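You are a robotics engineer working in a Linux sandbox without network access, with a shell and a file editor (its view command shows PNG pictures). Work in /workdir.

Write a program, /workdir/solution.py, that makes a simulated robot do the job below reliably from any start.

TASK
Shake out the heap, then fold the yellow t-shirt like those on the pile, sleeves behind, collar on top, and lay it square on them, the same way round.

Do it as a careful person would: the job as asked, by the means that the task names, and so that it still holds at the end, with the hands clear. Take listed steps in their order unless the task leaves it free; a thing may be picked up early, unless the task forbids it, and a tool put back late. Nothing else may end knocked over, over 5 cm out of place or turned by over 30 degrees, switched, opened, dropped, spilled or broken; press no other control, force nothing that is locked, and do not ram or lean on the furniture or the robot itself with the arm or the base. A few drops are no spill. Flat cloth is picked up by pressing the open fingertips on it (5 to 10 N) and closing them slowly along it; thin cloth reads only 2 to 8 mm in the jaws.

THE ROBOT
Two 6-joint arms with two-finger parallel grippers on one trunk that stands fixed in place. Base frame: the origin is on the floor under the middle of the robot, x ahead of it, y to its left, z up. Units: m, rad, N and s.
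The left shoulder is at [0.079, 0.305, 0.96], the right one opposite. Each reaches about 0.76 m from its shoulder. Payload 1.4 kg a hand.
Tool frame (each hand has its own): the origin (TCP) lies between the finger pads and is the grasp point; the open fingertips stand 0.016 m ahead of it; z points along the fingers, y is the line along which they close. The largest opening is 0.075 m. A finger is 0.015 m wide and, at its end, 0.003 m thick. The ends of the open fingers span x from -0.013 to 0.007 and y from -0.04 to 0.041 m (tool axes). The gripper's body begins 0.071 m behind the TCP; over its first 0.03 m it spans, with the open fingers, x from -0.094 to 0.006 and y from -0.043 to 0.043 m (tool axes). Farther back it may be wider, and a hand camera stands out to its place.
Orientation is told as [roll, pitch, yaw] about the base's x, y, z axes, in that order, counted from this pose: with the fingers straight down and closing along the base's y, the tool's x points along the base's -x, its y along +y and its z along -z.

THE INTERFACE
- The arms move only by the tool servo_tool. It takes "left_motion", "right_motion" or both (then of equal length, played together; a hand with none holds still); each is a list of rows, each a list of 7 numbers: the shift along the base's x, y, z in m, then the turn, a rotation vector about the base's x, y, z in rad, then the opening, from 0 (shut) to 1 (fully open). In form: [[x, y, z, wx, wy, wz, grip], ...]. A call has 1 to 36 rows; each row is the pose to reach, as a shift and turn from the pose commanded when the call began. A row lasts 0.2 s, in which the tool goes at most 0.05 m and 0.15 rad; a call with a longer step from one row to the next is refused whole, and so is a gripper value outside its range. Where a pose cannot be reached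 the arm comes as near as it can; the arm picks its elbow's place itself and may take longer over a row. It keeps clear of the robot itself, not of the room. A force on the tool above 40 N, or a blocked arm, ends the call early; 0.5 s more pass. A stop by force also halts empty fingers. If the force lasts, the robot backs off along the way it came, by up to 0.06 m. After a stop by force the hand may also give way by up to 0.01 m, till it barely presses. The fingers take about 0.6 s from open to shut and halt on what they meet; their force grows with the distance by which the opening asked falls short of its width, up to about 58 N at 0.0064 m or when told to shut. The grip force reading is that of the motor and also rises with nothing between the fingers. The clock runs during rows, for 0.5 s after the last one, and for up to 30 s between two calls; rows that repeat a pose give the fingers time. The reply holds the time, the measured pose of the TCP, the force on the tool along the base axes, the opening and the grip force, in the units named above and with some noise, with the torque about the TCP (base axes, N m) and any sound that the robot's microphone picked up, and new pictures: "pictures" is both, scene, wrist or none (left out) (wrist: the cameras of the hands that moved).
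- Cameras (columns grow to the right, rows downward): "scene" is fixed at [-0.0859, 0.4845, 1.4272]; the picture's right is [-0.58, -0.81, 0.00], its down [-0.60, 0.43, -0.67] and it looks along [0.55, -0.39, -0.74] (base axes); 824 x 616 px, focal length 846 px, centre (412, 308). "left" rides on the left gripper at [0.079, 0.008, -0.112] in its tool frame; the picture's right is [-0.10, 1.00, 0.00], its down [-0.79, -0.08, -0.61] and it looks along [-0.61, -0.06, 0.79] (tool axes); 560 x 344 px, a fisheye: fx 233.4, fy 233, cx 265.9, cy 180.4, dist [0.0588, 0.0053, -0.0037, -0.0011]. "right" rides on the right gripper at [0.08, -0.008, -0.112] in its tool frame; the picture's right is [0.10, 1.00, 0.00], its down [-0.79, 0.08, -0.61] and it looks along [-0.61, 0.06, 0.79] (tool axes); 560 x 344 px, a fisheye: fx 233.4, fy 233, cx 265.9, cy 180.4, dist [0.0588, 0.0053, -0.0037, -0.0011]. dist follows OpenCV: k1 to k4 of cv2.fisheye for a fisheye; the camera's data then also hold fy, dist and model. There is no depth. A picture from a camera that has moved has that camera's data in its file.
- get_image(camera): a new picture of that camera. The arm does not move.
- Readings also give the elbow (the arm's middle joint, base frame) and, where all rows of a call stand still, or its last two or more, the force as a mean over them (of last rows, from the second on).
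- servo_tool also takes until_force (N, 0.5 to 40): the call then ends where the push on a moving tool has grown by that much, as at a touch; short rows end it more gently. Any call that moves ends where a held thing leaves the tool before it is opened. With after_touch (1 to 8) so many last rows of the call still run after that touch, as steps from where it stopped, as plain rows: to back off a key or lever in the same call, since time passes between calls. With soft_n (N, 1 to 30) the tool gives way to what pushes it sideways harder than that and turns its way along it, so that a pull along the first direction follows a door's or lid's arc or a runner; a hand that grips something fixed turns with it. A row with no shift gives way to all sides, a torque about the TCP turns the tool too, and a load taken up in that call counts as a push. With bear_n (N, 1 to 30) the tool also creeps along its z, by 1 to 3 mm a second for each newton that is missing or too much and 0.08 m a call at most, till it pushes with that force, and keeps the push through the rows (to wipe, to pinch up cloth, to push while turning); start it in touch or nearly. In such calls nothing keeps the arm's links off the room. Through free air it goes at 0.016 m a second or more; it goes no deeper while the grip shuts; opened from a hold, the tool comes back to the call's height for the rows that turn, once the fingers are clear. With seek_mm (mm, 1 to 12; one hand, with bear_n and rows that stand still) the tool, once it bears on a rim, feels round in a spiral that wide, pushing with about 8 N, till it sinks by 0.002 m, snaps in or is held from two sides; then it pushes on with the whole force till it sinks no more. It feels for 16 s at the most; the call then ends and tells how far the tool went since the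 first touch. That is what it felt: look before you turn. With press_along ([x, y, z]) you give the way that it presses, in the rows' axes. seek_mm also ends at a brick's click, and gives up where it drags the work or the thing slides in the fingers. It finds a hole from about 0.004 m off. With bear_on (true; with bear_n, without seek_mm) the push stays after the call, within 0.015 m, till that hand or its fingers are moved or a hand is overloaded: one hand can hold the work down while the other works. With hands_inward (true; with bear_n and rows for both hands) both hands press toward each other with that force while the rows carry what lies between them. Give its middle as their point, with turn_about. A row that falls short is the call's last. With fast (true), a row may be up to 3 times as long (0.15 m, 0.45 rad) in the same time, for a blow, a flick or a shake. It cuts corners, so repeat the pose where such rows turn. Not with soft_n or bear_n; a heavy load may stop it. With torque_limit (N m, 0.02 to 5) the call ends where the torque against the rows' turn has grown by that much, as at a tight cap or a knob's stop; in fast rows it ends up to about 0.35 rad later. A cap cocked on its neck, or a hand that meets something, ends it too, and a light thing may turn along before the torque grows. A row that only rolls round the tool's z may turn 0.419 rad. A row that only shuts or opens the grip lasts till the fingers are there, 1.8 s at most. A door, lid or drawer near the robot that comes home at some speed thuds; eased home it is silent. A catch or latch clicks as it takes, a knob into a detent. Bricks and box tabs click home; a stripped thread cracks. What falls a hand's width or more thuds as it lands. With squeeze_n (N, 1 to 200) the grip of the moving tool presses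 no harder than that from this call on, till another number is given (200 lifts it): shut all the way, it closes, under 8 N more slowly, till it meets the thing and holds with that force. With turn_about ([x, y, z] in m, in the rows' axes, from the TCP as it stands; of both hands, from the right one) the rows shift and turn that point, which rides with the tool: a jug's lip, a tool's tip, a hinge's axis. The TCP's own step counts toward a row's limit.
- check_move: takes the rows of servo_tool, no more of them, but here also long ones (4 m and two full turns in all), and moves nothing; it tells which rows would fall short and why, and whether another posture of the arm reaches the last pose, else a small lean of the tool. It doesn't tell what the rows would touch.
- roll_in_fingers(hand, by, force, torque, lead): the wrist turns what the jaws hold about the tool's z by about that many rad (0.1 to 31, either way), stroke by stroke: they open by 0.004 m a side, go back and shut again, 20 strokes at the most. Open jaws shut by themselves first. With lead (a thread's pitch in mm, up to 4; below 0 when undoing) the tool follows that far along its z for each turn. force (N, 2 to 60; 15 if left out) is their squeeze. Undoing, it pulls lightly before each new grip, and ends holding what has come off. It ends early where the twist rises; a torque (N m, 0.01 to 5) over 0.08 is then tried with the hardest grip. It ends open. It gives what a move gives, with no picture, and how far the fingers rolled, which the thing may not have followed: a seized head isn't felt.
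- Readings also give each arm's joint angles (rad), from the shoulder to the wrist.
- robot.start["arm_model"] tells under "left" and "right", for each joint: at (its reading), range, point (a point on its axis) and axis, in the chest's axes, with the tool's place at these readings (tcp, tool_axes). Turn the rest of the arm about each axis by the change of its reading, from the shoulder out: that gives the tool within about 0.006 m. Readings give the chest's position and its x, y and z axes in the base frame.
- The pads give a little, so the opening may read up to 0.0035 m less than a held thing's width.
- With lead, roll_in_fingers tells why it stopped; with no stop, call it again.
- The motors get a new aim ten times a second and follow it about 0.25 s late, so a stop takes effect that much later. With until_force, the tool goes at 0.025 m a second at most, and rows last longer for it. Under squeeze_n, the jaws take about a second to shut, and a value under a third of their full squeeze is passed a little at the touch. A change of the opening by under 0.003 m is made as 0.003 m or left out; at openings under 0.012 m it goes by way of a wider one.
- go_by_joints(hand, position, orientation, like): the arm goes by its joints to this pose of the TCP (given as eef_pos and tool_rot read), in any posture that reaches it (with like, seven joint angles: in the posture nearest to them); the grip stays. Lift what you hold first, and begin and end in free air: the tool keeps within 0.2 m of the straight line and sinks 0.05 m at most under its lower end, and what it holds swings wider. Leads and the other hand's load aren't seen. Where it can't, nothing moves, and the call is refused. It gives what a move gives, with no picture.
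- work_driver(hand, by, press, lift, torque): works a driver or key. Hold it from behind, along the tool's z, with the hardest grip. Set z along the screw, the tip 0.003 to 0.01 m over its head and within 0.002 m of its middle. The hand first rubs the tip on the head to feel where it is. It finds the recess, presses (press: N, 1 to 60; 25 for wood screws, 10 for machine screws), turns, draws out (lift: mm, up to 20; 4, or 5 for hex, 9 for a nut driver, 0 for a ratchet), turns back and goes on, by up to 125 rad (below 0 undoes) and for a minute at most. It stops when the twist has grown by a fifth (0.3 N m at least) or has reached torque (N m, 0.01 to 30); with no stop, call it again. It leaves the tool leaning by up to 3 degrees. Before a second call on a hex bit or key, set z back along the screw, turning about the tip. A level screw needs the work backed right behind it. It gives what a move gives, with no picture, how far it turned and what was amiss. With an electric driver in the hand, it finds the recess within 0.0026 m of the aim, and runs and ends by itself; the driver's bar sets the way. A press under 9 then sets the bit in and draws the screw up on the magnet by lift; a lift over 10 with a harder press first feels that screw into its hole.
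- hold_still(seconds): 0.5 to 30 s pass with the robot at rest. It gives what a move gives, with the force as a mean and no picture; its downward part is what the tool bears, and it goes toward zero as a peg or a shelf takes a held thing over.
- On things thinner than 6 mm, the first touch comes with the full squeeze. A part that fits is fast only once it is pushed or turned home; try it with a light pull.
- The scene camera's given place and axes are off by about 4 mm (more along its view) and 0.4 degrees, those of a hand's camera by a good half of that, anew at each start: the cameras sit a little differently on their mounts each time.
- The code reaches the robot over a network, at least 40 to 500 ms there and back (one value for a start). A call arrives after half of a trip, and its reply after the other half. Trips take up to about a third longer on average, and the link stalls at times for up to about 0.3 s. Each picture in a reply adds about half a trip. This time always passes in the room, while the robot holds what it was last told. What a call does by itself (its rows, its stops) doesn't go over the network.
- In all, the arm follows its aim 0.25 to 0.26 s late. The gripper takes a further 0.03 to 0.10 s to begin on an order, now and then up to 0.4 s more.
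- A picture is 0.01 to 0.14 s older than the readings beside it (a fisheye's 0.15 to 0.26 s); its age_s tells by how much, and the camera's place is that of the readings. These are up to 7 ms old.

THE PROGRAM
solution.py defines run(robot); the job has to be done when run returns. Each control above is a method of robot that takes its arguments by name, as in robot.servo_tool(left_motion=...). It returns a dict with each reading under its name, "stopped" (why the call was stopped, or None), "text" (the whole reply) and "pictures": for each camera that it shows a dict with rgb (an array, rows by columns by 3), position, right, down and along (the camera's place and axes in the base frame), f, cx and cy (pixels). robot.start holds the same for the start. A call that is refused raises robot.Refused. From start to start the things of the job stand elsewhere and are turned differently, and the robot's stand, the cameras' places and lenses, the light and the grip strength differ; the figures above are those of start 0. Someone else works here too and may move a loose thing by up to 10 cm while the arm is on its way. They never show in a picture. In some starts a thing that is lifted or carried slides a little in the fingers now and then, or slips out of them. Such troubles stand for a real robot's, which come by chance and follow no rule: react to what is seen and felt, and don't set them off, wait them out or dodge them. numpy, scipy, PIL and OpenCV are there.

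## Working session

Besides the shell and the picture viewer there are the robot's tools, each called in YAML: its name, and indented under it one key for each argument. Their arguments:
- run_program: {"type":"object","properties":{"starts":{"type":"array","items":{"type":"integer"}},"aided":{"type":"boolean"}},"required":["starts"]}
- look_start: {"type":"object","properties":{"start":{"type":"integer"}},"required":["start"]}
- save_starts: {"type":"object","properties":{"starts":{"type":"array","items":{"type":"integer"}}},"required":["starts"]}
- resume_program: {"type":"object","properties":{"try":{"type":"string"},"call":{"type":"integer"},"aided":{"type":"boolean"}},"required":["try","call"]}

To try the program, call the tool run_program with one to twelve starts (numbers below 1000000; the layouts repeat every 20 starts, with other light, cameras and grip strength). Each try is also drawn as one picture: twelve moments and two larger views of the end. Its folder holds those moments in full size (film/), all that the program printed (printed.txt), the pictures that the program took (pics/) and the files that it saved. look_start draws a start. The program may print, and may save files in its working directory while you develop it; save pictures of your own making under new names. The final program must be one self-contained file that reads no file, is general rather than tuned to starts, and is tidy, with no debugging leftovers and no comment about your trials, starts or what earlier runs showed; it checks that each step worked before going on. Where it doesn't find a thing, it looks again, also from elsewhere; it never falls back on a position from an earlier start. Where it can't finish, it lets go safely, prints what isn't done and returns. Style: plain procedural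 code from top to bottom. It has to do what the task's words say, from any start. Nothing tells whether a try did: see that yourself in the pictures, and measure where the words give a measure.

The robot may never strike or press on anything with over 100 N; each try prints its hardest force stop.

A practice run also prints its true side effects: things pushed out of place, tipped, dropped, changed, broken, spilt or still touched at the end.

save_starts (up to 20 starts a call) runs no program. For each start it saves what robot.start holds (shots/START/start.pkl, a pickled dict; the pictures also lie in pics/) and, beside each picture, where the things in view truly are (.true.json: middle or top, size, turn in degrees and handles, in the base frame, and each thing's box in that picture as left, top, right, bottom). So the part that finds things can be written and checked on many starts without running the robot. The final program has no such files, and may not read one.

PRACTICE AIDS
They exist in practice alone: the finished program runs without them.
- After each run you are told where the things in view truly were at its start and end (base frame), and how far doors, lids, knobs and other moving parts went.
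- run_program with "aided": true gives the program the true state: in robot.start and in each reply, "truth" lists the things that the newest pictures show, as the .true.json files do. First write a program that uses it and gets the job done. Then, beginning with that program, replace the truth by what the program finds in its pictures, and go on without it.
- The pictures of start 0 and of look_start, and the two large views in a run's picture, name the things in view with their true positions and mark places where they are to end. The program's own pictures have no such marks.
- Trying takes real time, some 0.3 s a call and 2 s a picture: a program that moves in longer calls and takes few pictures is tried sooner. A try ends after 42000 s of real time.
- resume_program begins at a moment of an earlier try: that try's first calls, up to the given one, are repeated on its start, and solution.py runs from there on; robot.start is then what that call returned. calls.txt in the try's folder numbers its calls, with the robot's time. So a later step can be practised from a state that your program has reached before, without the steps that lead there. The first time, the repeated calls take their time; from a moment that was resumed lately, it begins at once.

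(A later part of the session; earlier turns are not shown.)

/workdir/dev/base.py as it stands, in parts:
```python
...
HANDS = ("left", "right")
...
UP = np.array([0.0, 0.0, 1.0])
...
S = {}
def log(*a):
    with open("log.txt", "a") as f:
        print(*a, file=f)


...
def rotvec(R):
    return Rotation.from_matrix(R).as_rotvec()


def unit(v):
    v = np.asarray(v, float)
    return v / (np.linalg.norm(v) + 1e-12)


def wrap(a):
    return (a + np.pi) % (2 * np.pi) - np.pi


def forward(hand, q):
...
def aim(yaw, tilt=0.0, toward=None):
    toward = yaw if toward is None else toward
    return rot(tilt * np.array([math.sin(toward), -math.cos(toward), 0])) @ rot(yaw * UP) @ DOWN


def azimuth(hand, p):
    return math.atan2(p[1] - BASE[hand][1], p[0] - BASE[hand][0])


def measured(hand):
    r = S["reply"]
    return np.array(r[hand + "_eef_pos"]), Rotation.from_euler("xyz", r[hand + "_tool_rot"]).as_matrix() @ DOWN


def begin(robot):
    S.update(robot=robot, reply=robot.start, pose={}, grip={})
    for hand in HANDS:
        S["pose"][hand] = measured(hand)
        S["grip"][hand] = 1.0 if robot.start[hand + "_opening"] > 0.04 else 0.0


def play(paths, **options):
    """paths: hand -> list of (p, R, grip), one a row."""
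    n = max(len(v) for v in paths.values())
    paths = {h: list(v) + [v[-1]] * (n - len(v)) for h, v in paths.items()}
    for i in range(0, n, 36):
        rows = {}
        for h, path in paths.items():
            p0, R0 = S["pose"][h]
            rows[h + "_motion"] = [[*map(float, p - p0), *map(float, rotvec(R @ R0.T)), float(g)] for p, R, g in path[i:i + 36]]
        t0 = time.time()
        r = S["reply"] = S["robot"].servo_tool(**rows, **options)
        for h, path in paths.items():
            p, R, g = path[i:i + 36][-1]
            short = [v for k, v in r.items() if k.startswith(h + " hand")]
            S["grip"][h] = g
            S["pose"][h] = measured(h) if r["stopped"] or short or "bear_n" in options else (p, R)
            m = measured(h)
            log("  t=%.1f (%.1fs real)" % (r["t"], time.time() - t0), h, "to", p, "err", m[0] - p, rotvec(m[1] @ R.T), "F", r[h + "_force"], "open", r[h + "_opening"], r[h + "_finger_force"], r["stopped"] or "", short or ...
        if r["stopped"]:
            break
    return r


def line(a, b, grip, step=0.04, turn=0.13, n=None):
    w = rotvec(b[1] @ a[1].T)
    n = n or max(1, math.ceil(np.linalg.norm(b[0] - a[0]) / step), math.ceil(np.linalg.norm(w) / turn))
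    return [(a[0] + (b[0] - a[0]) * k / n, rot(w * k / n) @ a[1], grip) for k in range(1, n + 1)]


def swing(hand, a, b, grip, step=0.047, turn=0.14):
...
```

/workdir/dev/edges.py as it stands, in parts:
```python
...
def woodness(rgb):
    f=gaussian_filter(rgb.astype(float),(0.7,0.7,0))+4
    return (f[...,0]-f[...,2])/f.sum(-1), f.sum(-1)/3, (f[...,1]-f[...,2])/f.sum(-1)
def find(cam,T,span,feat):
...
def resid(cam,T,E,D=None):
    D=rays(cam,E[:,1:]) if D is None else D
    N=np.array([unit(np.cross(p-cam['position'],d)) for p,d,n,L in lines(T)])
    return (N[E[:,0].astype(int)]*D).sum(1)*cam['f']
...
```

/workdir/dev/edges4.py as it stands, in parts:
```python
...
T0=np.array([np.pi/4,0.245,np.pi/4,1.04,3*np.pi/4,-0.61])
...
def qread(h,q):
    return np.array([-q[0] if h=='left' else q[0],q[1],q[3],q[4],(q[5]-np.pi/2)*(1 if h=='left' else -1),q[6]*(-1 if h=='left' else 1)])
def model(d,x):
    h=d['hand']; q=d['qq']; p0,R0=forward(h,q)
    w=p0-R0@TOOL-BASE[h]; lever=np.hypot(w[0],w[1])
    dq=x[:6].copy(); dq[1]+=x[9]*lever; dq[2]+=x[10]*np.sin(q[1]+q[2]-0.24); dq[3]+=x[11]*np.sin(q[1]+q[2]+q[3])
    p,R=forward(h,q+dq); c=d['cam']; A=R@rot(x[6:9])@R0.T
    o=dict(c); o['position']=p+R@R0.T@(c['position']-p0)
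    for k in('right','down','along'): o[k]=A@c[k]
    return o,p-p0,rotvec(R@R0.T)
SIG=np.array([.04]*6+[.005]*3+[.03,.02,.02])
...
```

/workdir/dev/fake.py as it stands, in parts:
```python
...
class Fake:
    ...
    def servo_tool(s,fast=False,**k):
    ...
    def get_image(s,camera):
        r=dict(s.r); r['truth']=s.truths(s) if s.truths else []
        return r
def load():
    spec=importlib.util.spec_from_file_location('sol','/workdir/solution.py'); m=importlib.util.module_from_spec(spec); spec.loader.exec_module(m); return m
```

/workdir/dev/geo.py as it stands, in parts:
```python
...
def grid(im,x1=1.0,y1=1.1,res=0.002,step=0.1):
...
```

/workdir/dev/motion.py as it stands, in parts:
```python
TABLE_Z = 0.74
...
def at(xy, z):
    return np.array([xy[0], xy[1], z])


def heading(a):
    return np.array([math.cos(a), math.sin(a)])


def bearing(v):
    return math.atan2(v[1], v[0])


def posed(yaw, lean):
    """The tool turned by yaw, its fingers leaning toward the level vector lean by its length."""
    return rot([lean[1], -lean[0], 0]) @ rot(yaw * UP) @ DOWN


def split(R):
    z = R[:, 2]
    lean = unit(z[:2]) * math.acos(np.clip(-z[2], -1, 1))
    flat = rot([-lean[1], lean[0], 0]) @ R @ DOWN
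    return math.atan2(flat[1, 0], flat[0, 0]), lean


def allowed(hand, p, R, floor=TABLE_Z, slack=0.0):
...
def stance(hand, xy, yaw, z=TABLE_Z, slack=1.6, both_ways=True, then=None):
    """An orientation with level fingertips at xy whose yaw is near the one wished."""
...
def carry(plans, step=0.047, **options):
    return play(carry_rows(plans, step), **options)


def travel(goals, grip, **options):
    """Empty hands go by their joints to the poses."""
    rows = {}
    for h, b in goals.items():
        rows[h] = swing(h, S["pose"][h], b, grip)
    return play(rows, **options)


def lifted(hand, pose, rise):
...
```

View /workdir/view/a.png

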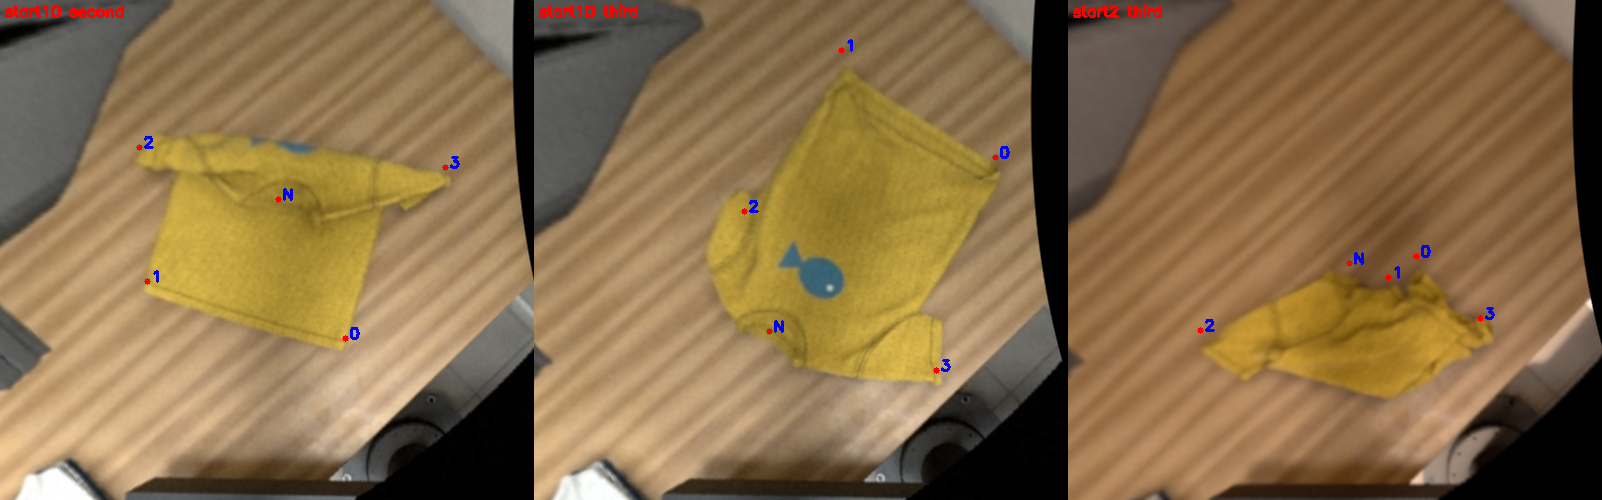

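```bash
cd /workdir; for s in 0 2 6 9 10 11 12 13 14 16 17 19; do echo "== $s $(grep variant runs/007_start$s/log.txt)"; grep "t=\|SNAP shut" runs/007_start$s/log.txt | awk '/SNAP/{if(!seen){print p3; print p2; print p1}; seen=1; next}{seen=0; p3=p2;p2=p1;p1=$0}' | sed 's/to .*F \[/F [/' | cut -c1-100 | head -6; done; sed -n 1,200p runs/007_start11/log.txt | tail -40 | cut -c1-250
```

```text
== 0 variant 0 0 True
  t=29.8 (12.9s real) left F [-1.4, -0.1, 3.0] open 0.06 0.1   
  t=31.4 (51.9s real) left F [-3.3, 0.2, 11.0] open 0.0597 0.0   
  t=33.5 (100.9s real) left F [3.1, 1.8, 11.2] open 0.0067 38.9   
  t=49.6 (31.2s real) right F [3.4, 6.1, 0.1] open 0.0597 0.0   
  t=51.2 (42.9s real) right F [-8.2, -10.1, 10.5] open 0.0594 0.1   
  t=52.5 (38.6s real) right F [5.3, 4.6, 8.4] open 0.0026 57.7   
== 2 variant 1 1 False
  t=31.0 (13.2s real) left F [0.5, -0.5, 2.3] open 0.0598 0.0   
  t=32.6 (41.7s real) left F [0.6, -0.4, 3.3] open 0.0598 0.0   
  t=36.5 (157.2s real) left F [-2.6, -0.6, 10.2] open 0.0042 54.9   
  t=52.3 (30.0s real) right F [-8.0, -8.5, 0.8] open 0.0601 0.1   
  t=53.9 (31.6s real) right F [-8.8, -9.6, 2.6] open 0.0601 0.0   
  t=57.3 (95.0s real) right F [-5.6, -6.2, 9.5] open 0.0061 22.7   
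== 6 variant 2 2 True
  t=26.5 (4.6s real) left F [3.0, 0.3, 1.6] open 0.0597 0.0   
  t=27.5 (17.0s real) left F [-0.6, 0.0, 3.0] open 0.0597 0.0   
  t=36.0 (380.8s real) left F [4.5, 1.7, 14.5] open 0.0067 20.0   
  t=49.7 (56.2s real) right F [5.0, 5.7, 1.3] open 0.0596 0.1   
  t=50.8 (28.4s real) right F [-1.7, -1.2, 0.2] open 0.0596 0.0   
  t=58.5 (260.3s real) right F [4.4, -0.6, 10.0] open 0.0016 13.0   
== 9 variant 3 0 False
  t=26.8 (16.7s real) left F [0.5, 0.5, 1.9] open 0.0603 0.2   
  t=28.2 (62.0s real) left F [-6.7, 2.6, 25.2] open 0.06 0.1   
  t=33.8 (309.6s real) left F [-2.0, 1.5, 17.4] open 0.0081 25.0   
  t=47.6 (33.7s real) right F [-9.5, -9.0, 1.6] open 0.0603 0.1   
  t=48.9 (39.8s real) right F [-8.0, -7.9, 6.6] open 0.0603 0.0   
  t=54.4 (238.5s real) right F [-4.5, -3.1, 2.4] open 0.003 15.3   
== 10 variant 4 1 True
  t=29.2 (13.0s real) left F [-0.5, 1.0, 2.0] open 0.06 0.1   
  t=30.6 (39.7s real) left F [-0.7, -0.6, 2.5] open 0.06 0.0   
  t=39.4 (313.5s real) left F [-4.0, -0.3, 8.3] open 0.0042 59.7   
  t=54.5 (35.4s real) right F [-0.5, -0.8, 3.1] open 0.0604 0.0   
  t=55.8 (41.8s real) right F [0.8, 0.8, 2.8] open 0.0604 0.1   
  t=59.3 (158.1s real) right F [-5.9, -7.5, 7.9] open 0.0023 60.2   
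== 11 variant 5 2 False
  t=30.7 (6.3s real) left F [-3.6, -1.9, 0.5] open 0.0601 0.1   
  t=31.9 (13.5s real) left F [-0.1, 1.4, 2.3] open 0.0601 0.0   
  t=41.0 (461.8s real) left F [-1.1, -0.2, 15.4] open 0.0079 26.5   
  t=56.2 (83.6s real) right F [-9.4, -6.9, 0.1] open 0.0604 0.0   
  t=57.4 (46.3s real) right F [-1.8, -1.6, 1.9] open 0.0604 0.0   
  t=66.9 (321.4s real) right F [0.3, 1.4, 3.0] open 0.003 53.9   
== 12 variant 6 0 True
  t=34.1 (15.1s real) left F [-0.5, 0.4, 2.4] open 0.0601 0.0   
  t=36.2 (59.3s real) left F [-3.0, -1.1, 9.5] open 0.0601 0.0   
  t=42.1 (260.4s real) left F [1.9, 1.5, 9.3] open 0.0065 29.6   
  t=58.9 (30.5s real) right F [-8.1, -9.9, -0.1] open 0.0601 0.1   
  t=61.1 (46.1s real) right F [4.0, 4.6, 12.4] open 0.0598 0.0   
  t=62.6 (48.7s real) right F [4.9, 4.2, 9.7] open 0.0022 52.9   
== 13 variant 7 1 False
  t=33.2 (14.4s real) left F [-3.3, -0.4, 2.4] open 0.0598 0.0   
  t=35.1 (44.4s real) left F [-0.4, 0.6, 2.8] open 0.0598 0.0   
  t=43.6 (385.6s real) left F [3.1, 2.3, 8.9] open 0.0088 45.2   
  t=60.4 (50.1s real) right F [-9.3, -6.5, 0.6] open 0.0598 0.1   
  t=62.2 (57.0s real) right F [-9.8, -9.5, 1.7] open 0.0598 0.0   
  t=70.3 (293.8s real) right F [-0.7, -3.0, 7.1] open 0.0041 12.9  ['row 8 (row 8: the arm is stretc
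== 14 variant 8 2 True
  t=30.6 (7.5s real) left F [-0.8, -0.3, 2.9] open 0.0599 0.1   
  t=31.7 (14.7s real) left F [0.4, -0.9, 2.4] open 0.0599 0.0   
  t=40.4 (390.8s real) left F [-1.4, 0.2, 15.2] open 0.007 24.9   
  t=54.4 (57.6s real) right F [4.4, 5.9, -0.7] open 0.0598 0.1   
  t=55.5 (33.1s real) right F [3.0, 4.4, -0.4] open 0.0598 0.1   
  t=64.0 (302.0s real) right F [-6.9, -5.9, 8.9] open 0.004 6.3   
== 16 variant 9 0 False
  t=29.9 (15.2s real) left F [0.5, -0.9, 2.6] open 0.0601 0.0   
  t=31.4 (56.0s real) left F [-4.9, -0.6, 17.2] open 0.0599 0.0   
  t=37.1 (326.3s real) left F [1.1, 1.2, 11.6] open 0.0068 27.7   
  t=52.3 (37.7s real) right F [-3.7, -1.5, 2.6] open 0.0597 0.2   
  t=53.8 (53.2s real) right F [-5.3, -5.8, 6.9] open 0.0597 0.1   
  t=55.7 (93.8s real) right F [6.2, 6.3, 3.6] open 0.003 51.5   
== 17 variant 10 1 True
  t=30.5 (14.3s real) left F [-1.7, -0.2, 1.9] open 0.0606 0.0   
  t=32.0 (37.4s real) left F [-0.1, -0.5, 2.9] open 0.0606 0.1   
  t=36.2 (185.5s real) left F [-3.6, -0.1, 8.3] open 0.0045 54.2   
  t=50.5 (26.6s real) right F [-8.6, -10.2, -0.1] open 0.06 0.0   
  t=51.8 (30.7s real) right F [-8.3, -9.2, 4.4] open 0.06 0.1   
  t=59.6 (230.0s real) right F [5.8, 3.0, 9.2] open 0.003 5.8   
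== 19 variant 11 2 False
  t=29.4 (9.3s real) left F [-5.1, 1.8, -1.3] open 0.0595 0.0   
  t=30.4 (15.0s real) left F [-0.8, -0.2, 2.9] open 0.0595 0.0   
  t=38.7 (379.5s real) left F [0.3, -1.5, 19.3] open 0.007 29.3   
  t=51.7 (49.1s real) right F [-6.3, -9.8, -1.8] open 0.0598 0.0   
  t=52.7 (25.7s real) right F [6.1, 7.9, -1.4] open 0.0598 0.2   
  t=61.0 (303.6s real) right F [1.7, 2.6, 9.8] open 0.0038 13.3   
  t=73.9 (39.2s real) right to [0.584 0.041 1.1  ] err [-0.002  0.008  0.001] [0.018 0.007 0.023] F [-8.2, -4.3, -4.3] open 0.003 54.7   
SNAP hang left [[0.683, 0.399, 1.02], [0.634, 0.466, 1.067], [0.628, 0.487, 1.094], [0.582, 0.054, 1.102]] [0.668, 0.254, 1.01] 0.28 1.117
SNAP hang right [[0.684, 0.399, 1.02], [0.634, 0.466, 1.067], [0.628, 0.487, 1.094], [0.582, 0.054, 1.102]] [0.67, 0.254, 1.012] 0.28 1.117
  t=77.7 (60.3s real) left to [0.346 0.519 0.768] err [ 0.    -0.007  0.003] [-0.027 -0.004  0.001] F [0.8, -2.2, 2.4] open 0.0069 22.4   
  t=77.7 (60.3s real) right to [0.314 0.081 0.768] err [0.005 0.007 0.002] [ 0.024 -0.016  0.008] F [0.4, 1.4, 1.8] open 0.0026 53.8   
  t=79.7 (31.8s real) left to [0.346 0.519 0.868] err [-0.    -0.003  0.001] [-0.008 -0.     0.004] F [3.0, 2.3, -0.7] open 0.0449 0.1   
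  t=79.7 (31.8s real) right to [0.314 0.081 0.868] err [ 0.002 -0.    -0.004] [-0.002 -0.     0.003] F [-1.5, -2.4, -2.1] open 0.0446 0.1   
  t=82.3 (38.5s real) right to [ 0.33 -0.2   0.98] err [ 0.002 -0.001 -0.004] [-0.009  0.002  0.007] F [3.7, 1.2, 2.6] open 0.001 54.1   
  t=85.5 (36.8s real) left to [0.407 0.204 1.251] err [0.005 0.001 0.001] [ 0.005 -0.002 -0.003] F [0.5, 0.5, -4.0] open 0.0 36.5   
SNAP first left [[0.469, 0.022, 0.746], [0.375, 0.126, 0.746], [0.37, 0.161, 0.759], [0.331, -0.206, 0.952]] [0.429, -0.077, 0.753] 0.31 0.964
PINCH 2 {'right': (array([0.454, 0.019]), -2.9378479727059363), 'left': (array([0.372, 0.111]), -1.7771202208246142)} {'right': (0.20374468088385825, array([0.098, 0.02 ])), 'left': (-1.7771202208246129, array([-0., -0.]))}
  t=92.1 (63.7s real) right to [0.45  0.018 0.887] err [-0.002 -0.001 -0.001] [0.003 0.008 0.004] F [-0.2, 0.2, 1.4] open 0.0601 0.1   
  t=92.1 (63.7s real) left to [0.373 0.114 0.886] err [0.013 0.019 0.086] [-0.191 -0.104  0.942] F [2.6, -0.5, 0.8] open 0.0601 0.1  ['row 20 (row 20: the arm would meet the other arm; short by 0.013 m and 0.122 rad)'] 
  t=93.1 (11.6s real) right to [0.45  0.018 0.797] err [-0.002 -0.001  0.078] [ 0.049 -0.051  0.007] F [1.4, 1.3, 2.1] open 0.0601 0.1   
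  t=93.1 (11.6s real) left to [0.373 0.114 0.796] err [0.011 0.019 0.174] [-0.184 -0.102  0.933] F [-0.8, 0.9, -0.8] open 0.0601 0.1  ['row 1 (row 1: the arm would meet the other arm; short by 0.024 m and 0.122 rad)'] 
SNAP hover right [[0.246, -0.034, 0.033], [0.291, -0.053, 0.024], [0.394, 0.015, 0.007], [0.229, 0.189, 0.001]] [0.422, 0.121, 0.002] 0.32 0.055
SNAP hover left [[0.246, -0.034, 0.033], [0.291, -0.053, 0.024], [0.394, 0.015, 0.007], [0.229, 0.189, 0.001]] [0.422, 0.121, 0.002] 0.32 0.055
  t=95.0 (12.6s real) right to [0.45  0.018 0.752] err [-0.003 -0.001  0.107] [ 0.048 -0.05   0.007] F [5.1, 4.5, 1.6] open 0.0601 0.0   
  t=95.0 (12.6s real) left to [0.373 0.114 0.751] err [0.012 0.018 0.212] [-0.179 -0.104  0.901] F [-0.3, 0.4, 3.2] open 0.0601 0.1  ['row 1 (row 1: the arm would meet the other arm; short by 0.012 m and 0.052 rad)'] 
SNAP shut right [[0.246, -0.034, 0.033], [0.291, -0.053, 0.024], [0.394, 0.015, 0.007], [0.229, 0.189, 0.001]] [0.422, 0.121, 0.002] 0.32 0.055
SNAP shut left [[0.246, -0.034, 0.033], [0.291, -0.053, 0.024], [0.394, 0.015, 0.007], [0.229, 0.189, 0.001]] [0.422, 0.121, 0.002] 0.32 0.055
  t=97.4 (15.6s real) left to [0.301 0.424 1.16 ] err [ 0.083 -0.292 -0.197] [-0.501  0.279  0.329] F [2.1, -0.2, 0.7] open 0.0 39.3  ['row 1 (row 1: the arm would meet the other arm; short by 0.029 m and 0.052 rad)'] 
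  t=97.4 (15.6s real) right to [0.199 0.196 1.16 ] err [ 0.25  -0.179 -0.291] [-0.701 -0.218  0.6  ] F [-4.6, -3.3, -1.6] open 0.0 41.5  ['row 1 (row 1: the arm would meet the other arm; short by 0.037 m and 0.07 rad)'] 
Traceback (most recent call last):
  File "solution.py", line 503, in run
    lay_two(np.array([0.25, 0.31]), np.array([0.63, 0.14]), 1.15, 0.28, 0.40)
    ~~~~~~~^^^^^^^^^^^^^^^^^^^^^^^^^^^^^^^^^^^^^^^^^^^^^^^^^^^^^^^^^^^^^^^^^^
  File "solution.py", line 432, in lay_two
    play({h: [(at(a + side[h] * w, S["pose"][h][0][2]), S["pose"][h][1], 0)] for h in HANDS})
    ~~~~^^^^^^^^^^^^^^^^^^^^^^^^^^^^^^^^^^^^^^^^^^^^^^^^^^^^^^^^^^^^^^^^^^^^^^^^^^^^^^^^^^^^^
  File "solution.py", line 102, in play
    r = S["reply"] = S["robot"].servo_tool(**rows, **options)
                     ~~~~~~~~~~~~~~~~~~~~~^^^^^^^^^^^^^^^^^^^
Refused: row 1 steps farther than a row can; nothing moved
```

```bash
cd /workdir; cat dev/edges.py | head -80; cat dev/edges4.py; tail -5 runs/007_start10/calls.txt | cut -c1-200
```

```text
import sys; sys.path.insert(0,'dev')
from base import *; from geo import *; from mont import mont
from scipy.optimize import least_squares
from scipy.ndimage import map_coordinates, gaussian_filter
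import pickle
Z=0.74
def rays(cam,uv):
    x=(uv[...,0]-cam['cx'])/cam['f']; y=(uv[...,1]-cam['cy'])/cam.get('fy',cam['f'])
    if cam.get('model')=='fisheye':
        td=np.hypot(x,y)+1e-9; th=td.copy(); k=cam['dist']
        for _ in range(8):
            t2=th*th; th=td/(1+t2*(k[0]+t2*(k[1]+t2*(k[2]+t2*k[3]))))
        d=np.stack([np.sin(th)*x/td,np.sin(th)*y/td,np.cos(th)],-1)
    else:
        d=np.stack([x,y,np.ones_like(x)],-1); d/=np.linalg.norm(d,axis=-1,keepdims=True)
    return d@np.array([cam['right'],cam['down'],cam['along']])
def turned(cam,w,t=0):
    R=rot(w); c=dict(cam)
    for k in('right','down','along'): c[k]=R@cam[k]
    c['position']=cam['position']+t
    return c
def lines(T):
    a,n,f,r=T; U=np.array([np.cos(a),np.sin(a),0]); V=np.array([-np.sin(a),np.cos(a),0]); z=Z*UP
    return [(n*U+r*V+z,V,U,1.5),(f*U+r*V+z,V,-U,1.5),(n*U+r*V+z,U,V,f-n)]
def woodness(rgb):
    f=gaussian_filter(rgb.astype(float),(0.7,0.7,0))+4
    return (f[...,0]-f[...,2])/f.sum(-1), f.sum(-1)/3, (f[...,1]-f[...,2])/f.sum(-1)
def find(cam,T,span,feat):
    W,I,Y=feat; out=[]; H,Wd=W.shape
    for li,(p,d,n,L) in enumerate(lines(T)):
        P=p+np.arange(0.02,L-0.02,0.008)[:,None]*d
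        uv=project(cam,P); t=project(cam,P+0.002*d)-uv; t/=np.linalg.norm(t,axis=1,keepdims=True)+1e-9
        nn=np.stack([-t[:,1],t[:,0]],1); nn*=np.sign(((project(cam,P+0.005*n)-uv)*nn).sum(1))[:,None]
        s=np.arange(-span-4,span+4.1,0.5); Q=uv[:,None]+s[None,:,None]*nn[:,None]
        g=lambda A: map_coordinates(A,[Q[...,1],Q[...,0]],order=1,cval=np.nan)
        w,i,y=g(W),g(I),g(Y); last=None
        for k in range(len(P)):
            dw=w[k,10:-6]-w[k,6:-10]; 
            if np.all(np.isnan(dw)): continue
            j=int(np.nanargmax(dw))+8
            if not dw[j-8]>0.035: continue
            inn=slice(j+4,j+9); ou=slice(j-8,j-3)
            if not(np.mean(w[k,inn])>0.12 and np.mean(y[k,inn])<0.75*np.mean(w[k,inn]) and np.mean(i[k,ou])>40 and np.mean(i[k,inn])>40): continue
            # subpixel on linear colour
            q=Q[k,j-6:j+7]; col=np.stack([map_coordinates(cam['rgb'][...,c].astype(float),[q[:,1],q[:,0]],order=1) for c in range(3)],1) if span<6 else None
            if col is not None:
                e=col[-1]-col[0]; al=(col-col[0])@e/(e@e+1e-9); off=(0.5-al.clip(0,1).mean())*6.5
            else: off=0
            pt=Q[k,j]+off*nn[k]
            if last is not None and np.linalg.norm(pt-last)<3: continue
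            last=pt; out.append((li,*pt))
    return np.array(out).reshape(-1,3)
def resid(cam,T,E,D=None):
    D=rays(cam,E[:,1:]) if D is None else D
    N=np.array([unit(np.cross(p-cam['position'],d)) for p,d,n,L in lines(T)])
    return (N[E[:,0].astype(int)]*D).sum(1)*cam['f']
def fit(cam,T):
    feat=woodness(cam['rgb']); w=np.zeros(3)
    for span,sc in((25,6),(12,2),(4,1),(3,0.5)):
        E=find(turned(cam,w),T,span,feat)
        if len(E)<10: return w,E
        w=least_squares(lambda w:np.concatenate([resid(turned(cam,w),T,E),w/0.06]),w,loss='cauchy',f_scale=sc).x
    return w,E[np.abs(resid(turned(cam,w),T,E))<1.5]
if __name__=='__main__':
    T0=np.array([0.83,0.25,0.93,-0.55])
    for s in [0,1,3,7,9,12,15,17]:
        D=pickle.load(open(f'runs/006_start{s}/cal.pkl','rb')); ims=[]
        for d in D:
            d['w'],d['E']=fit(d['cam'],T0)
            im=d['cam']['rgb'][...,::-1].copy()
            for l,u,v in d['E']: cv2.circle(im,(int(u),int(v)),2,[(0,0,255),(0,255,0),(255,0,0)][int(l)],-1)
            ims.append(im)
        pickle.dump(D,open(f'dev/cal{s}.pkl','wb'))
        if s==15: cv2.imwrite('view/a.png',mont([cv2.resize(i,(280,172)) for i in ims],7,labels=range(40)))
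        print(s,[tuple(np.bincount(d['E'][:,0].astype(int),minlength=3).tolist()) for d in D][:12])
import sys; sys.path.insert(0,'dev')
import edges
from edges import *
def lines(T):
    out=[]
    nrm=lambda a:np.array([np.cos(a),np.sin(a),0])
    X=lambda i,j:np.append(np.linalg.solve(np.array([nrm(T[2*i])[:2],nrm(T[2*j])[:2]]),[T[2*i+1],T[2*j+1]]),Z)
    return [(X(0,2),nrm(T[0]+np.pi/2),nrm(T[0]),1.5),(X(1,2),nrm(T[2]+np.pi/2),-nrm(T[2]),1.5),(X(0,2),nrm(T[4]-np.pi/2),nrm(T[4]),np.linalg.norm(X(0,2)-X(1,2)))]
edges.lines=lines
T0=np.array([np.pi/4,0.245,np.pi/4,1.04,3*np.pi/4,-0.61])
LOW-=0.2; HIGH+=0.2
def qread(h,q):
    return np.array([-q[0] if h=='left' else q[0],q[1],q[3],q[4],(q[5]-np.pi/2)*(1 if h=='left' else -1),q[6]*(-1 if h=='left' else 1)])
def model(d,x):
    h=d['hand']; q=d['qq']; p0,R0=forward(h,q)
    w=p0-R0@TOOL-BASE[h]; lever=np.hypot(w[0],w[1])
    dq=x[:6].copy(); dq[1]+=x[9]*lever; dq[2]+=x[10]*np.sin(q[1]+q[2]-0.24); dq[3]+=x[11]*np.sin(q[1]+q[2]+q[3])
    p,R=forward(h,q+dq); c=d['cam']; A=R@rot(x[6:9])@R0.T
    o=dict(c); o['position']=p+R@R0.T@(c['position']-p0)
    for k in('right','down','along'): o[k]=A@c[k]
    return o,p-p0,rotvec(R@R0.T)
SIG=np.array([.04]*6+[.005]*3+[.03,.02,.02])
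if __name__=='__main__':
  for s in [0,1,3,7,9,12,15,17]:
    D=pickle.load(open(f'runs/006_start{s}/cal.pkl','rb'))
    for h in ['left']:
        DD=[d for d in D if d['hand']==h]
        for d in DD: d['qq']=qread(h,d['q']); d['feat']=woodness(d['cam']['rgb'])
        x=np.zeros(18)
        for span,sc in((25,6),(15,3),(8,2),(5,1)):
            for d in DD: d['E']=find(model(d,x)[0],T0+x[12:],span,d['feat'])
            x=least_squares(lambda x:np.concatenate([resid(model(d,x)[0],T0+x[12:],d['E']) for d in DD]+[x[:12]/SIG*2,x[12:14]*3000]),x,loss='cauchy',f_scale=sc).x
        r=[resid(model(d,x)[0],T0+x[12:],d['E']) for d in DD]; T=T0+x[12:]
        print(s,h,np.degrees(x[:12]).round(1),'T',np.degrees(T[::2]).round(2),T[1::2],'med %.2f'%np.median(np.abs(np.concatenate(r))),'tcp shift %.1f mm rot %.1f'%(np.mean([np.linalg.norm(model(d,x)[1]) for d in DD])*1000,np.degrees(np.mean([np.linalg.norm(model(d,x)[2]) for d in DD]))))
        if s in(1,) and h=='left':
            for d,rr in zip(DD,r): print('    ',[round(float(np.median(rr[d['E'][:,0]==l])),1) if (d['E'][:,0]==l).sum()>4 else None for l in range(3)],(model(d,x)[1]*1000).round(0),np.degrees(model(d,x)[2]).round(1))
82 140.6 s servo_tool
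83 143.1 s servo_tool
84 148.0 s servo_tool
85 149.2 s hold_still
86 149.3 s get_image
```

```bash
cd /workdir; cat > /tmp/t1.py <<'E'
import sys; sys.path.insert(0,'dev')
from edges4 import *
import glob
fs=sorted(glob.glob('runs/007_start10/shot*left_cal.pkl')+glob.glob('runs/007_start10/shot*left_heap.pkl')+glob.glob('runs/007_start10/shot*left_third.pkl')+glob.glob('runs/007_start10/shot*left_second.pkl'))
DD=[pickle.load(open(f,'rb')) for f in fs]
for d in DD: d['qq']=qread('left',d['q']); d['feat']=woodness(d['cam']['rgb'])
x=np.zeros(18)
for span,sc in((25,6),(15,3),(8,2),(5,1)):
    for d in DD: d['E']=find(model(d,x)[0],T0+x[12:],span,d['feat'])
    x=least_squares(lambda x:np.concatenate([resid(model(d,x)[0],T0+x[12:],d['E']) for d in DD]+[x[:12]/SIG*2,x[12:14]*3000]),x,loss='cauchy',f_scale=sc).x
print(np.degrees(x[:12]),T0+x[12:],[len(d['E']) for d in DD])
ims=[]
for d in DD[-2:]:
    cam=model(d,x)[0]; res=0.001
    im=top(cam,cam['rgb'],0.745,0.2,0.85,-0.1,0.6,res)[...,::-1].copy()
    t=[t for t in d['truth'] if t['name'].startswith('yellow')][0]; print(t)
    im=grid(im,0.85,0.6,res)
    for i,k in enumerate(t['own_corners']+[t['neck']]):
        c=(int((0.6-k[1])/res),int((0.85-k[0])/res)); cv2.circle(im,c,3,(0,0,255),-1)
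    ims.append(im)
cv2.imwrite('view/a.png',np.hstack(ims))
E
python3 /tmp/t1.py
```

```text
[-0.417  0.303 -1.145 -2.325  0.984 -1.048 -0.006 -0.265  0.009 -0.293  0.15  -0.165] [ 0.785  0.257  0.786  1.062  2.353 -0.617] [21, 86, 121, 133, 82, 83, 80]
{'name': 'yellow t-shirt', 'centre': [0.563, 0.288, 0.748], 'corners': [[0.342, 0.182, 0.742], [0.611, 0.024, 0.754], [0.665, 0.468, 0.758], [0.426, 0.48, 0.757]], 'top_z': 0.775, 'own_corners': [[0.342, 0.182, 0.742], [0.428, 0.479, 0.747], [0.628, 0.491, 0.748], [0.599, 0.031, 0.75]], 'lies_open': 0.67, 'neck': [0.55, 0.282, 0.746]}
{'name': 'yellow t-shirt', 'centre': [0.513, 0.238, 0.746], 'corners': [[0.295, 0.086, 0.746], [0.631, 0.008, 0.753], [0.782, 0.244, 0.757], [0.367, 0.398, 0.742]], 'top_z': 0.769, 'own_corners': [[0.614, 0.008, 0.767], [0.774, 0.239, 0.762], [0.532, 0.384, 0.741], [0.294, 0.096, 0.75]], 'lies_open': 0.9, 'neck': [0.353, 0.346, 0.742]}
```

View /workdir/view/a.png

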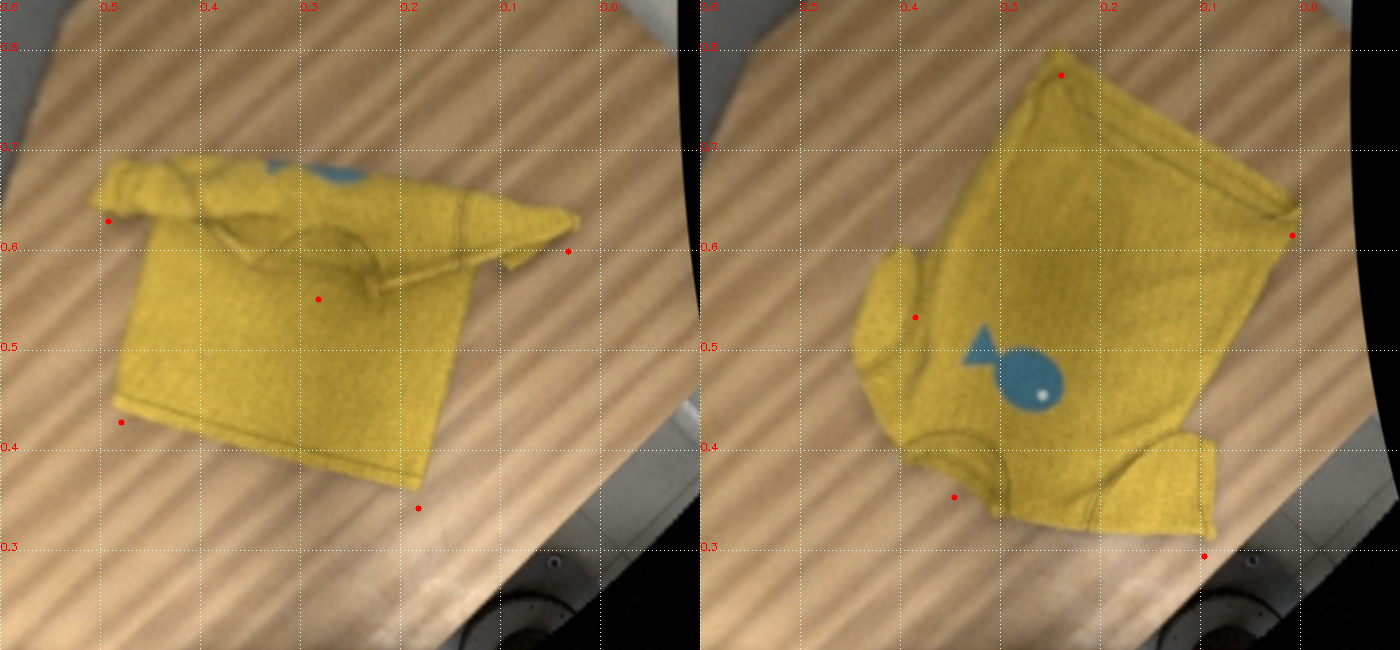

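```bash
cd /workdir; python3 - <<'E'
s=open('dev/base.py').read()
a=s.index("def play("); b=s.index("def line(")
s=s[:a]+'''def play(paths, **options):
    """paths: hand -> list of (p, R, grip), one a row."""
    n = max(len(v) for v in paths.values())
    paths = {h: list(v) + [v[-1]] * (n - len(v)) for h, v in paths.items()}
    for i in range(0, n, 36):
        rows = {}
        for h, path in paths.items():
            p0, R0 = path[i - 1][:2] if i else S["pose"][h]
            rows[h + "_motion"] = [[*map(float, p - p0), *map(float, rotvec(R @ R0.T)), float(g)] for p, R, g in path[i:i + 36]]
        t0 = time.time()
        r = S["reply"] = S["robot"].servo_tool(**rows, **options)
        for h, path in paths.items():
            p, R, g = path[i:i + 36][-1]
            short = [v for k, v in r.items() if k.startswith(h + " hand")]
            S["grip"][h] = g
            m = S["pose"][h] = measured(h)
            log("  t=%.1f (%.1fs real)" % (r["t"], time.time() - t0), h, "to", p, "err", m[0] - p, rotvec(m[1] @ R.T), "F", r[h + "_force"], "open", r[h + "_opening"], r[h + "_finger_force"], r["stopped"] or "", short or "", r.get("sound", ""))
        if r["stopped"]:
            break
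    return r


'''+s[b:]
open('dev/base.py','w').write(s)
E
cat > dev/act.py <<'E'


import pickle
PARK = (np.array([0.5, -0.14, 0.97]), aim(0.35, 0.3))
VIEW = np.array([-0.12, -0.04, 1.02, 1.38, -0.07, -1.88])
CAL = [[1.18, 0.269, 1.238, 1.345, 0.646, 0.887], [0.1, 0.117, 0.894, 1.408, -0.112, 1.709], [-0.56, -0.223, 1.365, 1.44, 0.772, 0.775]]
OPEN = 0.075


def snap(hand, tag):
    r = S["robot"].get_image(camera=hand)
    if "truth" in r and any(t["name"].startswith("yellow") for t in r["truth"]):
        S["truth"] = [t for t in r["truth"] if t["name"].startswith("yellow")][0]
    for t in r.get("truth", []):
        if "white" in t["name"]:
            S["pile"] = t
    S["n"] = S.get("n", 0) + 1
    d = dict(hand=hand, cam=r["pictures"][hand], truth=r.get("truth"), tag=tag, t=S["reply"]["t"])
    if hand != "scene":
        d.update(pose=measured(hand), q=S["reply"][hand + "_joint angles"], opening=S["reply"][hand + "_opening"])
    pickle.dump(d, open("shot_%03d_%02d_%s_%s.pkl" % (int(S["reply"]["t"]), S["n"], hand, tag), "wb"))
    t = S.get("truth", {})
    log("SNAP", tag, hand, t.get("own_corners"), t.get("neck"), t.get("lies_open"), t.get("top_z"))
    return r


def overview(tag):
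    travel({"right": PARK, "left": forward("left", VIEW)}, 0.5)
    snap("left", tag)
    return np.array(S["truth"]["own_corners"] + [S["truth"]["neck"]])[:, :2]


def pinch(grasps, opening=0.04, z=TABLE_Z, press=5, **options):
    """grasps: hand -> (xy, yaw, sweep): the fingers meet at xy + sweep."""
    poses = {h: stance(h, xy, yaw, z) for h, (xy, yaw, sweep) in grasps.items()}
    log("PINCH", grasps, {h: v and split(v[1]) for h, v in poses.items()})
    g = opening / OPEN
    rows = {}
    for h, v in poses.items():
        top = lifted(h, v, 0.1)
        rows[h] = swing(h, S["pose"][h], top, g) + line(top, (v[0] + 0.04 * UP, v[1]), g, 0.03)
    play(rows)
    for h in poses:
        snap(h, "hover")
    for h, (p, R) in poses.items():
        near = p - 0.009 * R[:, 2]
        sweep = at(grasps[h][2], 0)
        rows[h] = line(S["pose"][h], (near, R), g, n=2) + [(near, R, g)] * 4 + [(near + sweep * min(1, f + 0.33), R, g * (1 - f)) for f in (0.33, 0.67, 1)]
    play(rows, bear_n=press, **options)
    for h in poses:
        snap(h, "shut")


def shake(hands, drop=0.1, times=2):
    play({h: [(S["pose"][h][0] - d * drop * UP, S["pose"][h][1], 0) for d in (1, 1, 0, 0) * times] for h in hands}, fast=True)


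def release(hands, away=None, opening=0.035):
    rows, g = {}, opening / OPEN
    for h in hands:
        p, R = S["pose"][h]
        out = p - 0.03 * R[:, 2] + (0 if away is None else at(away, 0))
        up = lifted(h, (out, R), 0.08)
        rows[h] = [(p + k * 0.001 * UP, R, g) for k in (1, 2, 3)] + line((p + 0.003 * UP, R), (out, R), g, 0.02) + line((out, R), up, g)
    play(rows)


def end_pose(hand, xy, yaw, z, lean=(0, 0)):
    """Lowest pose over xy, near the height z, the fingers leaning outward as need be."""
    az = azimuth(hand, xy)
    yaw = az + float(np.clip(wrap(yaw - az), -1.8, 1.8))
    for dz in np.arange(0, 0.2, 0.01):
        for e in sorted(np.arange(-0.6, 1.6, 0.04), key=abs):
            R = posed(yaw, np.asarray(lean) + e * heading(az))
            if allowed(hand, at(xy, z + dz), R, slack=0.01):
                return at(xy, z + dz), R
    raise ValueError((hand, xy))


def lay_one(a, b, length, shakes=1):
    p, R = S["pose"]["left"]
    top = at(a, TABLE_Z + length + 0.03)
    yaw = azimuth("left", top) + wrap(split(R)[0] - azimuth("left", p))
    carry({"left": ([p + 0.15 * UP, top], end_pose("left", a, yaw, top[2])[1])})
    if shakes:
        shake(["left"], 0.06, shakes)
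    e = end_pose("left", b, azimuth("left", b) + wrap(yaw - azimuth("left", a)), 0.775)
    carry({"left": ([e[0]], e[1])})


def lay_two(a, b, width, length, shakes=1, zend=0.768):
    """From the middle a to the middle b."""
    n = unit(b - a)
    across = bearing(n) + math.copysign(np.pi / 2, n[0])
    side = {"left": 0.5 * heading(across), "right": -0.5 * heading(across)}
    now = {h: S["pose"][h][0] for h in HANDS}
    d = (now["left"] - now["right"])[:2]
    turn = wrap(across - bearing(d))
    yaws = {h: split(S["pose"][h][1])[0] + turn for h in HANDS}
    z = TABLE_Z + length + 0.02
    plans = {}
    for h in HANDS:
        e = end_pose(h, a + side[h] * width, yaws[h], z)
        plans[h] = ([now[h] + 0.1 * UP, e[0]], e[1])
    carry(plans)
    if shakes:
        shake(HANDS, 0.06, shakes)
    for h in HANDS + ("scene",):
        snap(h, "hang")
    for h in HANDS:
        e = end_pose(h, b + side[h] * width, yaws[h], zend, -0.5 * n)
        plans[h] = ([e[0]], e[1])
    carry(plans)
    release(HANDS, 0.015 * n)


def fold(edge, n, depth, bite=0.022, z_end=0.016, opening=0.04, lean=0.6, **options):
    """Turns the edge over along n about the line that lies depth inside of it."""
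    pinch({"left": (edge + (bite - opening / 2) * n, bearing(n) + np.pi / 2, opening / 2 * n)}, opening, **options)
    p, R = S["pose"]["left"]
    yaw, tilt = split(R)
    tip = p + 0.016 * R[:, 2]
    radius = depth - bite
    points = []
    for a in np.linspace(0, np.pi, 7)[1:]:
        t = at(tip[:2] + radius * (1 - math.cos(a)) * n, TABLE_Z + 0.8 * radius * math.sin(a) + z_end * a / np.pi)
        points.append(t - 0.016 * posed(yaw, tilt - lean * a / np.pi * n)[:, 2])
    e = end_pose("left", points[-1][:2], yaw, points[-1][2], -lean * n)
    carry({"left": (points[:-1] + [e[0]], e[1])}, step=0.03)
    snap("left", "over")
    snap("scene", "over")
    release(["left"], 0.01 * n)
E
cat > dev/e5.py <<'E'


def run(robot):
    begin(robot)
    t0 = time.time()
    try:
        n = heading(-0.45)
        pinch({"right": (np.array([0.315, 0.215]), 1.1, 0.02 * n), "left": (np.array([0.455, 0.43]), 0.9, 0.02 * n)})
        lay_two(np.array([0.24, 0.32]), np.array([0.64, 0.215]), 0.265, 0.38)
        overview("laid")
    except Exception as e:
        import traceback
        log(traceback.format_exc())
        print(repr(e))
    print(round(time.time() - t0))
E
cat dev/base.py dev/motion.py dev/act.py dev/e5.py > solution.py
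cat > /tmp/dry/d5.py <<'E'
import sys; sys.path.insert(0,'/workdir/dev')
import fake, numpy as np
m=fake.load()
K=np.array([[0.25,0.15],[0.25,0.45],[0.6,0.5],[0.6,0.05]])
f=fake.Fake(m,10,lambda s:[dict(name='yellow t',own_corners=[[*k,0.75] for k in K],neck=[0.5,0.3,0.75],centre=[*K.mean(0),0.75])])
m.begin(f); m.travel({'right':(np.array([0.33, -0.2, 0.98]), m.aim(0.5, 0.4)),'left':m.forward('left',m.VIEW)},0); f.start=dict(f.r)
m.run(f); print(f.r['t'])
E
cd /tmp/dry; rm -f log.txt *.pkl; python3 d5.py; cut -c1-200 log.txt
```

```text
0
22.200000000000003
  t=3.7 (0.0s real) right to [ 0.33 -0.2   0.98] err [0. 0. 0.] [ 0. -0. -0.] F [-1.0, -1.0, -1.1] open 0.0749 0.0   
  t=3.7 (0.0s real) left to [0.407 0.204 1.251] err [0. 0. 0.] [-0.  0.  0.] F [-0.2, 0.0, -0.3] open 0.0749 0.1   
PINCH {'right': (array([0.315, 0.215]), 1.1, array([ 0.018, -0.009])), 'left': (array([0.455, 0.43 ]), 0.9, array([ 0.018, -0.009]))} {'right': (1.1000000000000014, array([0.159, 0.312])), 'left': (0.
  t=7.2 (0.0s real) right to [0.311 0.208 0.797] err [ 0. -0.  0.] [-0.  0.  0.] F [-1.0, -1.0, -1.1] open 0.0749 0.0   
  t=7.2 (0.0s real) left to [0.453 0.428 0.796] err [0. 0. 0.] [-0.  0. -0.] F [-0.2, 0.0, -0.3] open 0.0749 0.1   
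SNAP hover right [[np.float64(0.25), np.float64(0.15), 0.75], [np.float64(0.25), np.float64(0.45), 0.75], [np.float64(0.6), np.float64(0.5), 0.75], [np.float64(0.6), np.float64(0.05), 0.75]] [0.5, 0.3
SNAP hover left [[np.float64(0.25), np.float64(0.15), 0.75], [np.float64(0.25), np.float64(0.45), 0.75], [np.float64(0.6), np.float64(0.5), 0.75], [np.float64(0.6), np.float64(0.05), 0.75]] [0.5, 0.3,
  t=9.7 (0.0s real) right to [0.328 0.196 0.766] err [0. 0. 0.] [ 0. -0.  0.] F [-1.0, -1.0, -1.1] open 0.0749 0.0   
  t=9.7 (0.0s real) left to [0.471 0.419 0.765] err [0. 0. 0.] [ 0. -0.  0.] F [-0.2, 0.0, -0.3] open 0.0749 0.1   
SNAP shut right [[np.float64(0.25), np.float64(0.15), 0.75], [np.float64(0.25), np.float64(0.45), 0.75], [np.float64(0.6), np.float64(0.5), 0.75], [np.float64(0.6), np.float64(0.05), 0.75]] [0.5, 0.3,
SNAP shut left [[np.float64(0.25), np.float64(0.15), 0.75], [np.float64(0.25), np.float64(0.45), 0.75], [np.float64(0.6), np.float64(0.5), 0.75], [np.float64(0.6), np.float64(0.05), 0.75]] [0.5, 0.3, 
  t=12.4 (0.0s real) left to [0.274 0.448 1.14 ] err [0. 0. 0.] [ 0. -0.  0.] F [-0.2, 0.0, -0.3] open 0.0749 0.1   
  t=12.4 (0.0s real) right to [0.206 0.192 1.14 ] err [0. 0. 0.] [-0. -0. -0.] F [-1.0, -1.0, -1.1] open 0.0749 0.0   
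  t=13.9 (0.0s real) left to [0.274 0.448 1.14 ] err [0. 0. 0.] [0. 0. 0.] F [-0.2, 0.0, -0.3] open 0.0749 0.1   
  t=13.9 (0.0s real) right to [0.206 0.192 1.14 ] err [0. 0. 0.] [0. 0. 0.] F [-1.0, -1.0, -1.1] open 0.0749 0.0   
SNAP hang left [[np.float64(0.25), np.float64(0.15), 0.75], [np.float64(0.25), np.float64(0.45), 0.75], [np.float64(0.6), np.float64(0.5), 0.75], [np.float64(0.6), np.float64(0.05), 0.75]] [0.5, 0.3, 
SNAP hang right [[np.float64(0.25), np.float64(0.15), 0.75], [np.float64(0.25), np.float64(0.45), 0.75], [np.float64(0.6), np.float64(0.5), 0.75], [np.float64(0.6), np.float64(0.05), 0.75]] [0.5, 0.3,
SNAP hang scene [[np.float64(0.25), np.float64(0.15), 0.75], [np.float64(0.25), np.float64(0.45), 0.75], [np.float64(0.6), np.float64(0.5), 0.75], [np.float64(0.6), np.float64(0.05), 0.75]] [0.5, 0.3,
  t=17.0 (0.0s real) left to [0.674 0.343 0.768] err [0. 0. 0.] [-0.  0.  0.] F [-0.2, 0.0, -0.3] open 0.0749 0.1   
  t=17.0 (0.0s real) right to [0.606 0.087 0.768] err [0. 0. 0.] [-0.  0.  0.] F [-1.0, -1.0, -1.1] open 0.0749 0.0   
  t=19.1 (0.0s real) left to [0.676 0.334 0.875] err [0. 0. 0.] [ 0. -0.  0.] F [-0.2, 0.0, -0.3] open 0.0749 0.1   
  t=19.1 (0.0s real) right to [0.611 0.064 0.869] err [0. 0. 0.] [-0. -0. -0.] F [-1.0, -1.0, -1.1] open 0.0749 0.0   
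  t=22.2 (0.0s real) right to [ 0.5  -0.14  0.97] err [0. 0. 0.] [ 0. -0. -0.] F [-1.0, -1.0, -1.1] open 0.0749 0.0   
  t=22.2 (0.0s real) left to [0.407 0.204 1.251] err [0. 0. 0.] [ 0.  0. -0.] F [-0.2, 0.0, -0.3] open 0.0749 0.1   
SNAP laid left [[np.float64(0.25), np.float64(0.15), 0.75], [np.float64(0.25), np.float64(0.45), 0.75], [np.float64(0.6), np.float64(0.5), 0.75], [np.float64(0.6), np.float64(0.05), 0.75]] [0.5, 0.3, 
```

resume_program:
  try: "007_start10"
  call: 85
  aided: true

```text
start 10: the program ran to its end; ended at 175 s after 15 calls; force stops 0; side effects: none; picture: runs/008_start10/film.png
truly, at the start (base frame, m): yellow t-shirt middle [0.326, 0.348, 0.767], its own corners (two of the hem, then the upper outer ends) [[0.378, 0.322, 0.742], [0.368, 0.405, 0.742], [0.347, 0.444, 0.741], [0.355, 0.261, 0.741]], the middle of its top edge [0.234, 0.397, 0.749], 20% lying open; folded white t-shirt middle [0.048, 0.572, 0.771], turned -40.0 degrees; folded blue t-shirt middle [0.05, 0.586, 0.75], turned -42.0 degrees
truly, at the end (base frame, m): yellow t-shirt middle [0.525, 0.258, 0.747], its own corners (two of the hem, then the upper outer ends) [[0.274, 0.152, 0.742], [0.352, 0.459, 0.742], [0.677, 0.45, 0.754], [0.558, 0.085, 0.741]], the middle of its top edge [0.632, 0.238, 0.749], 85% lying open
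239
```

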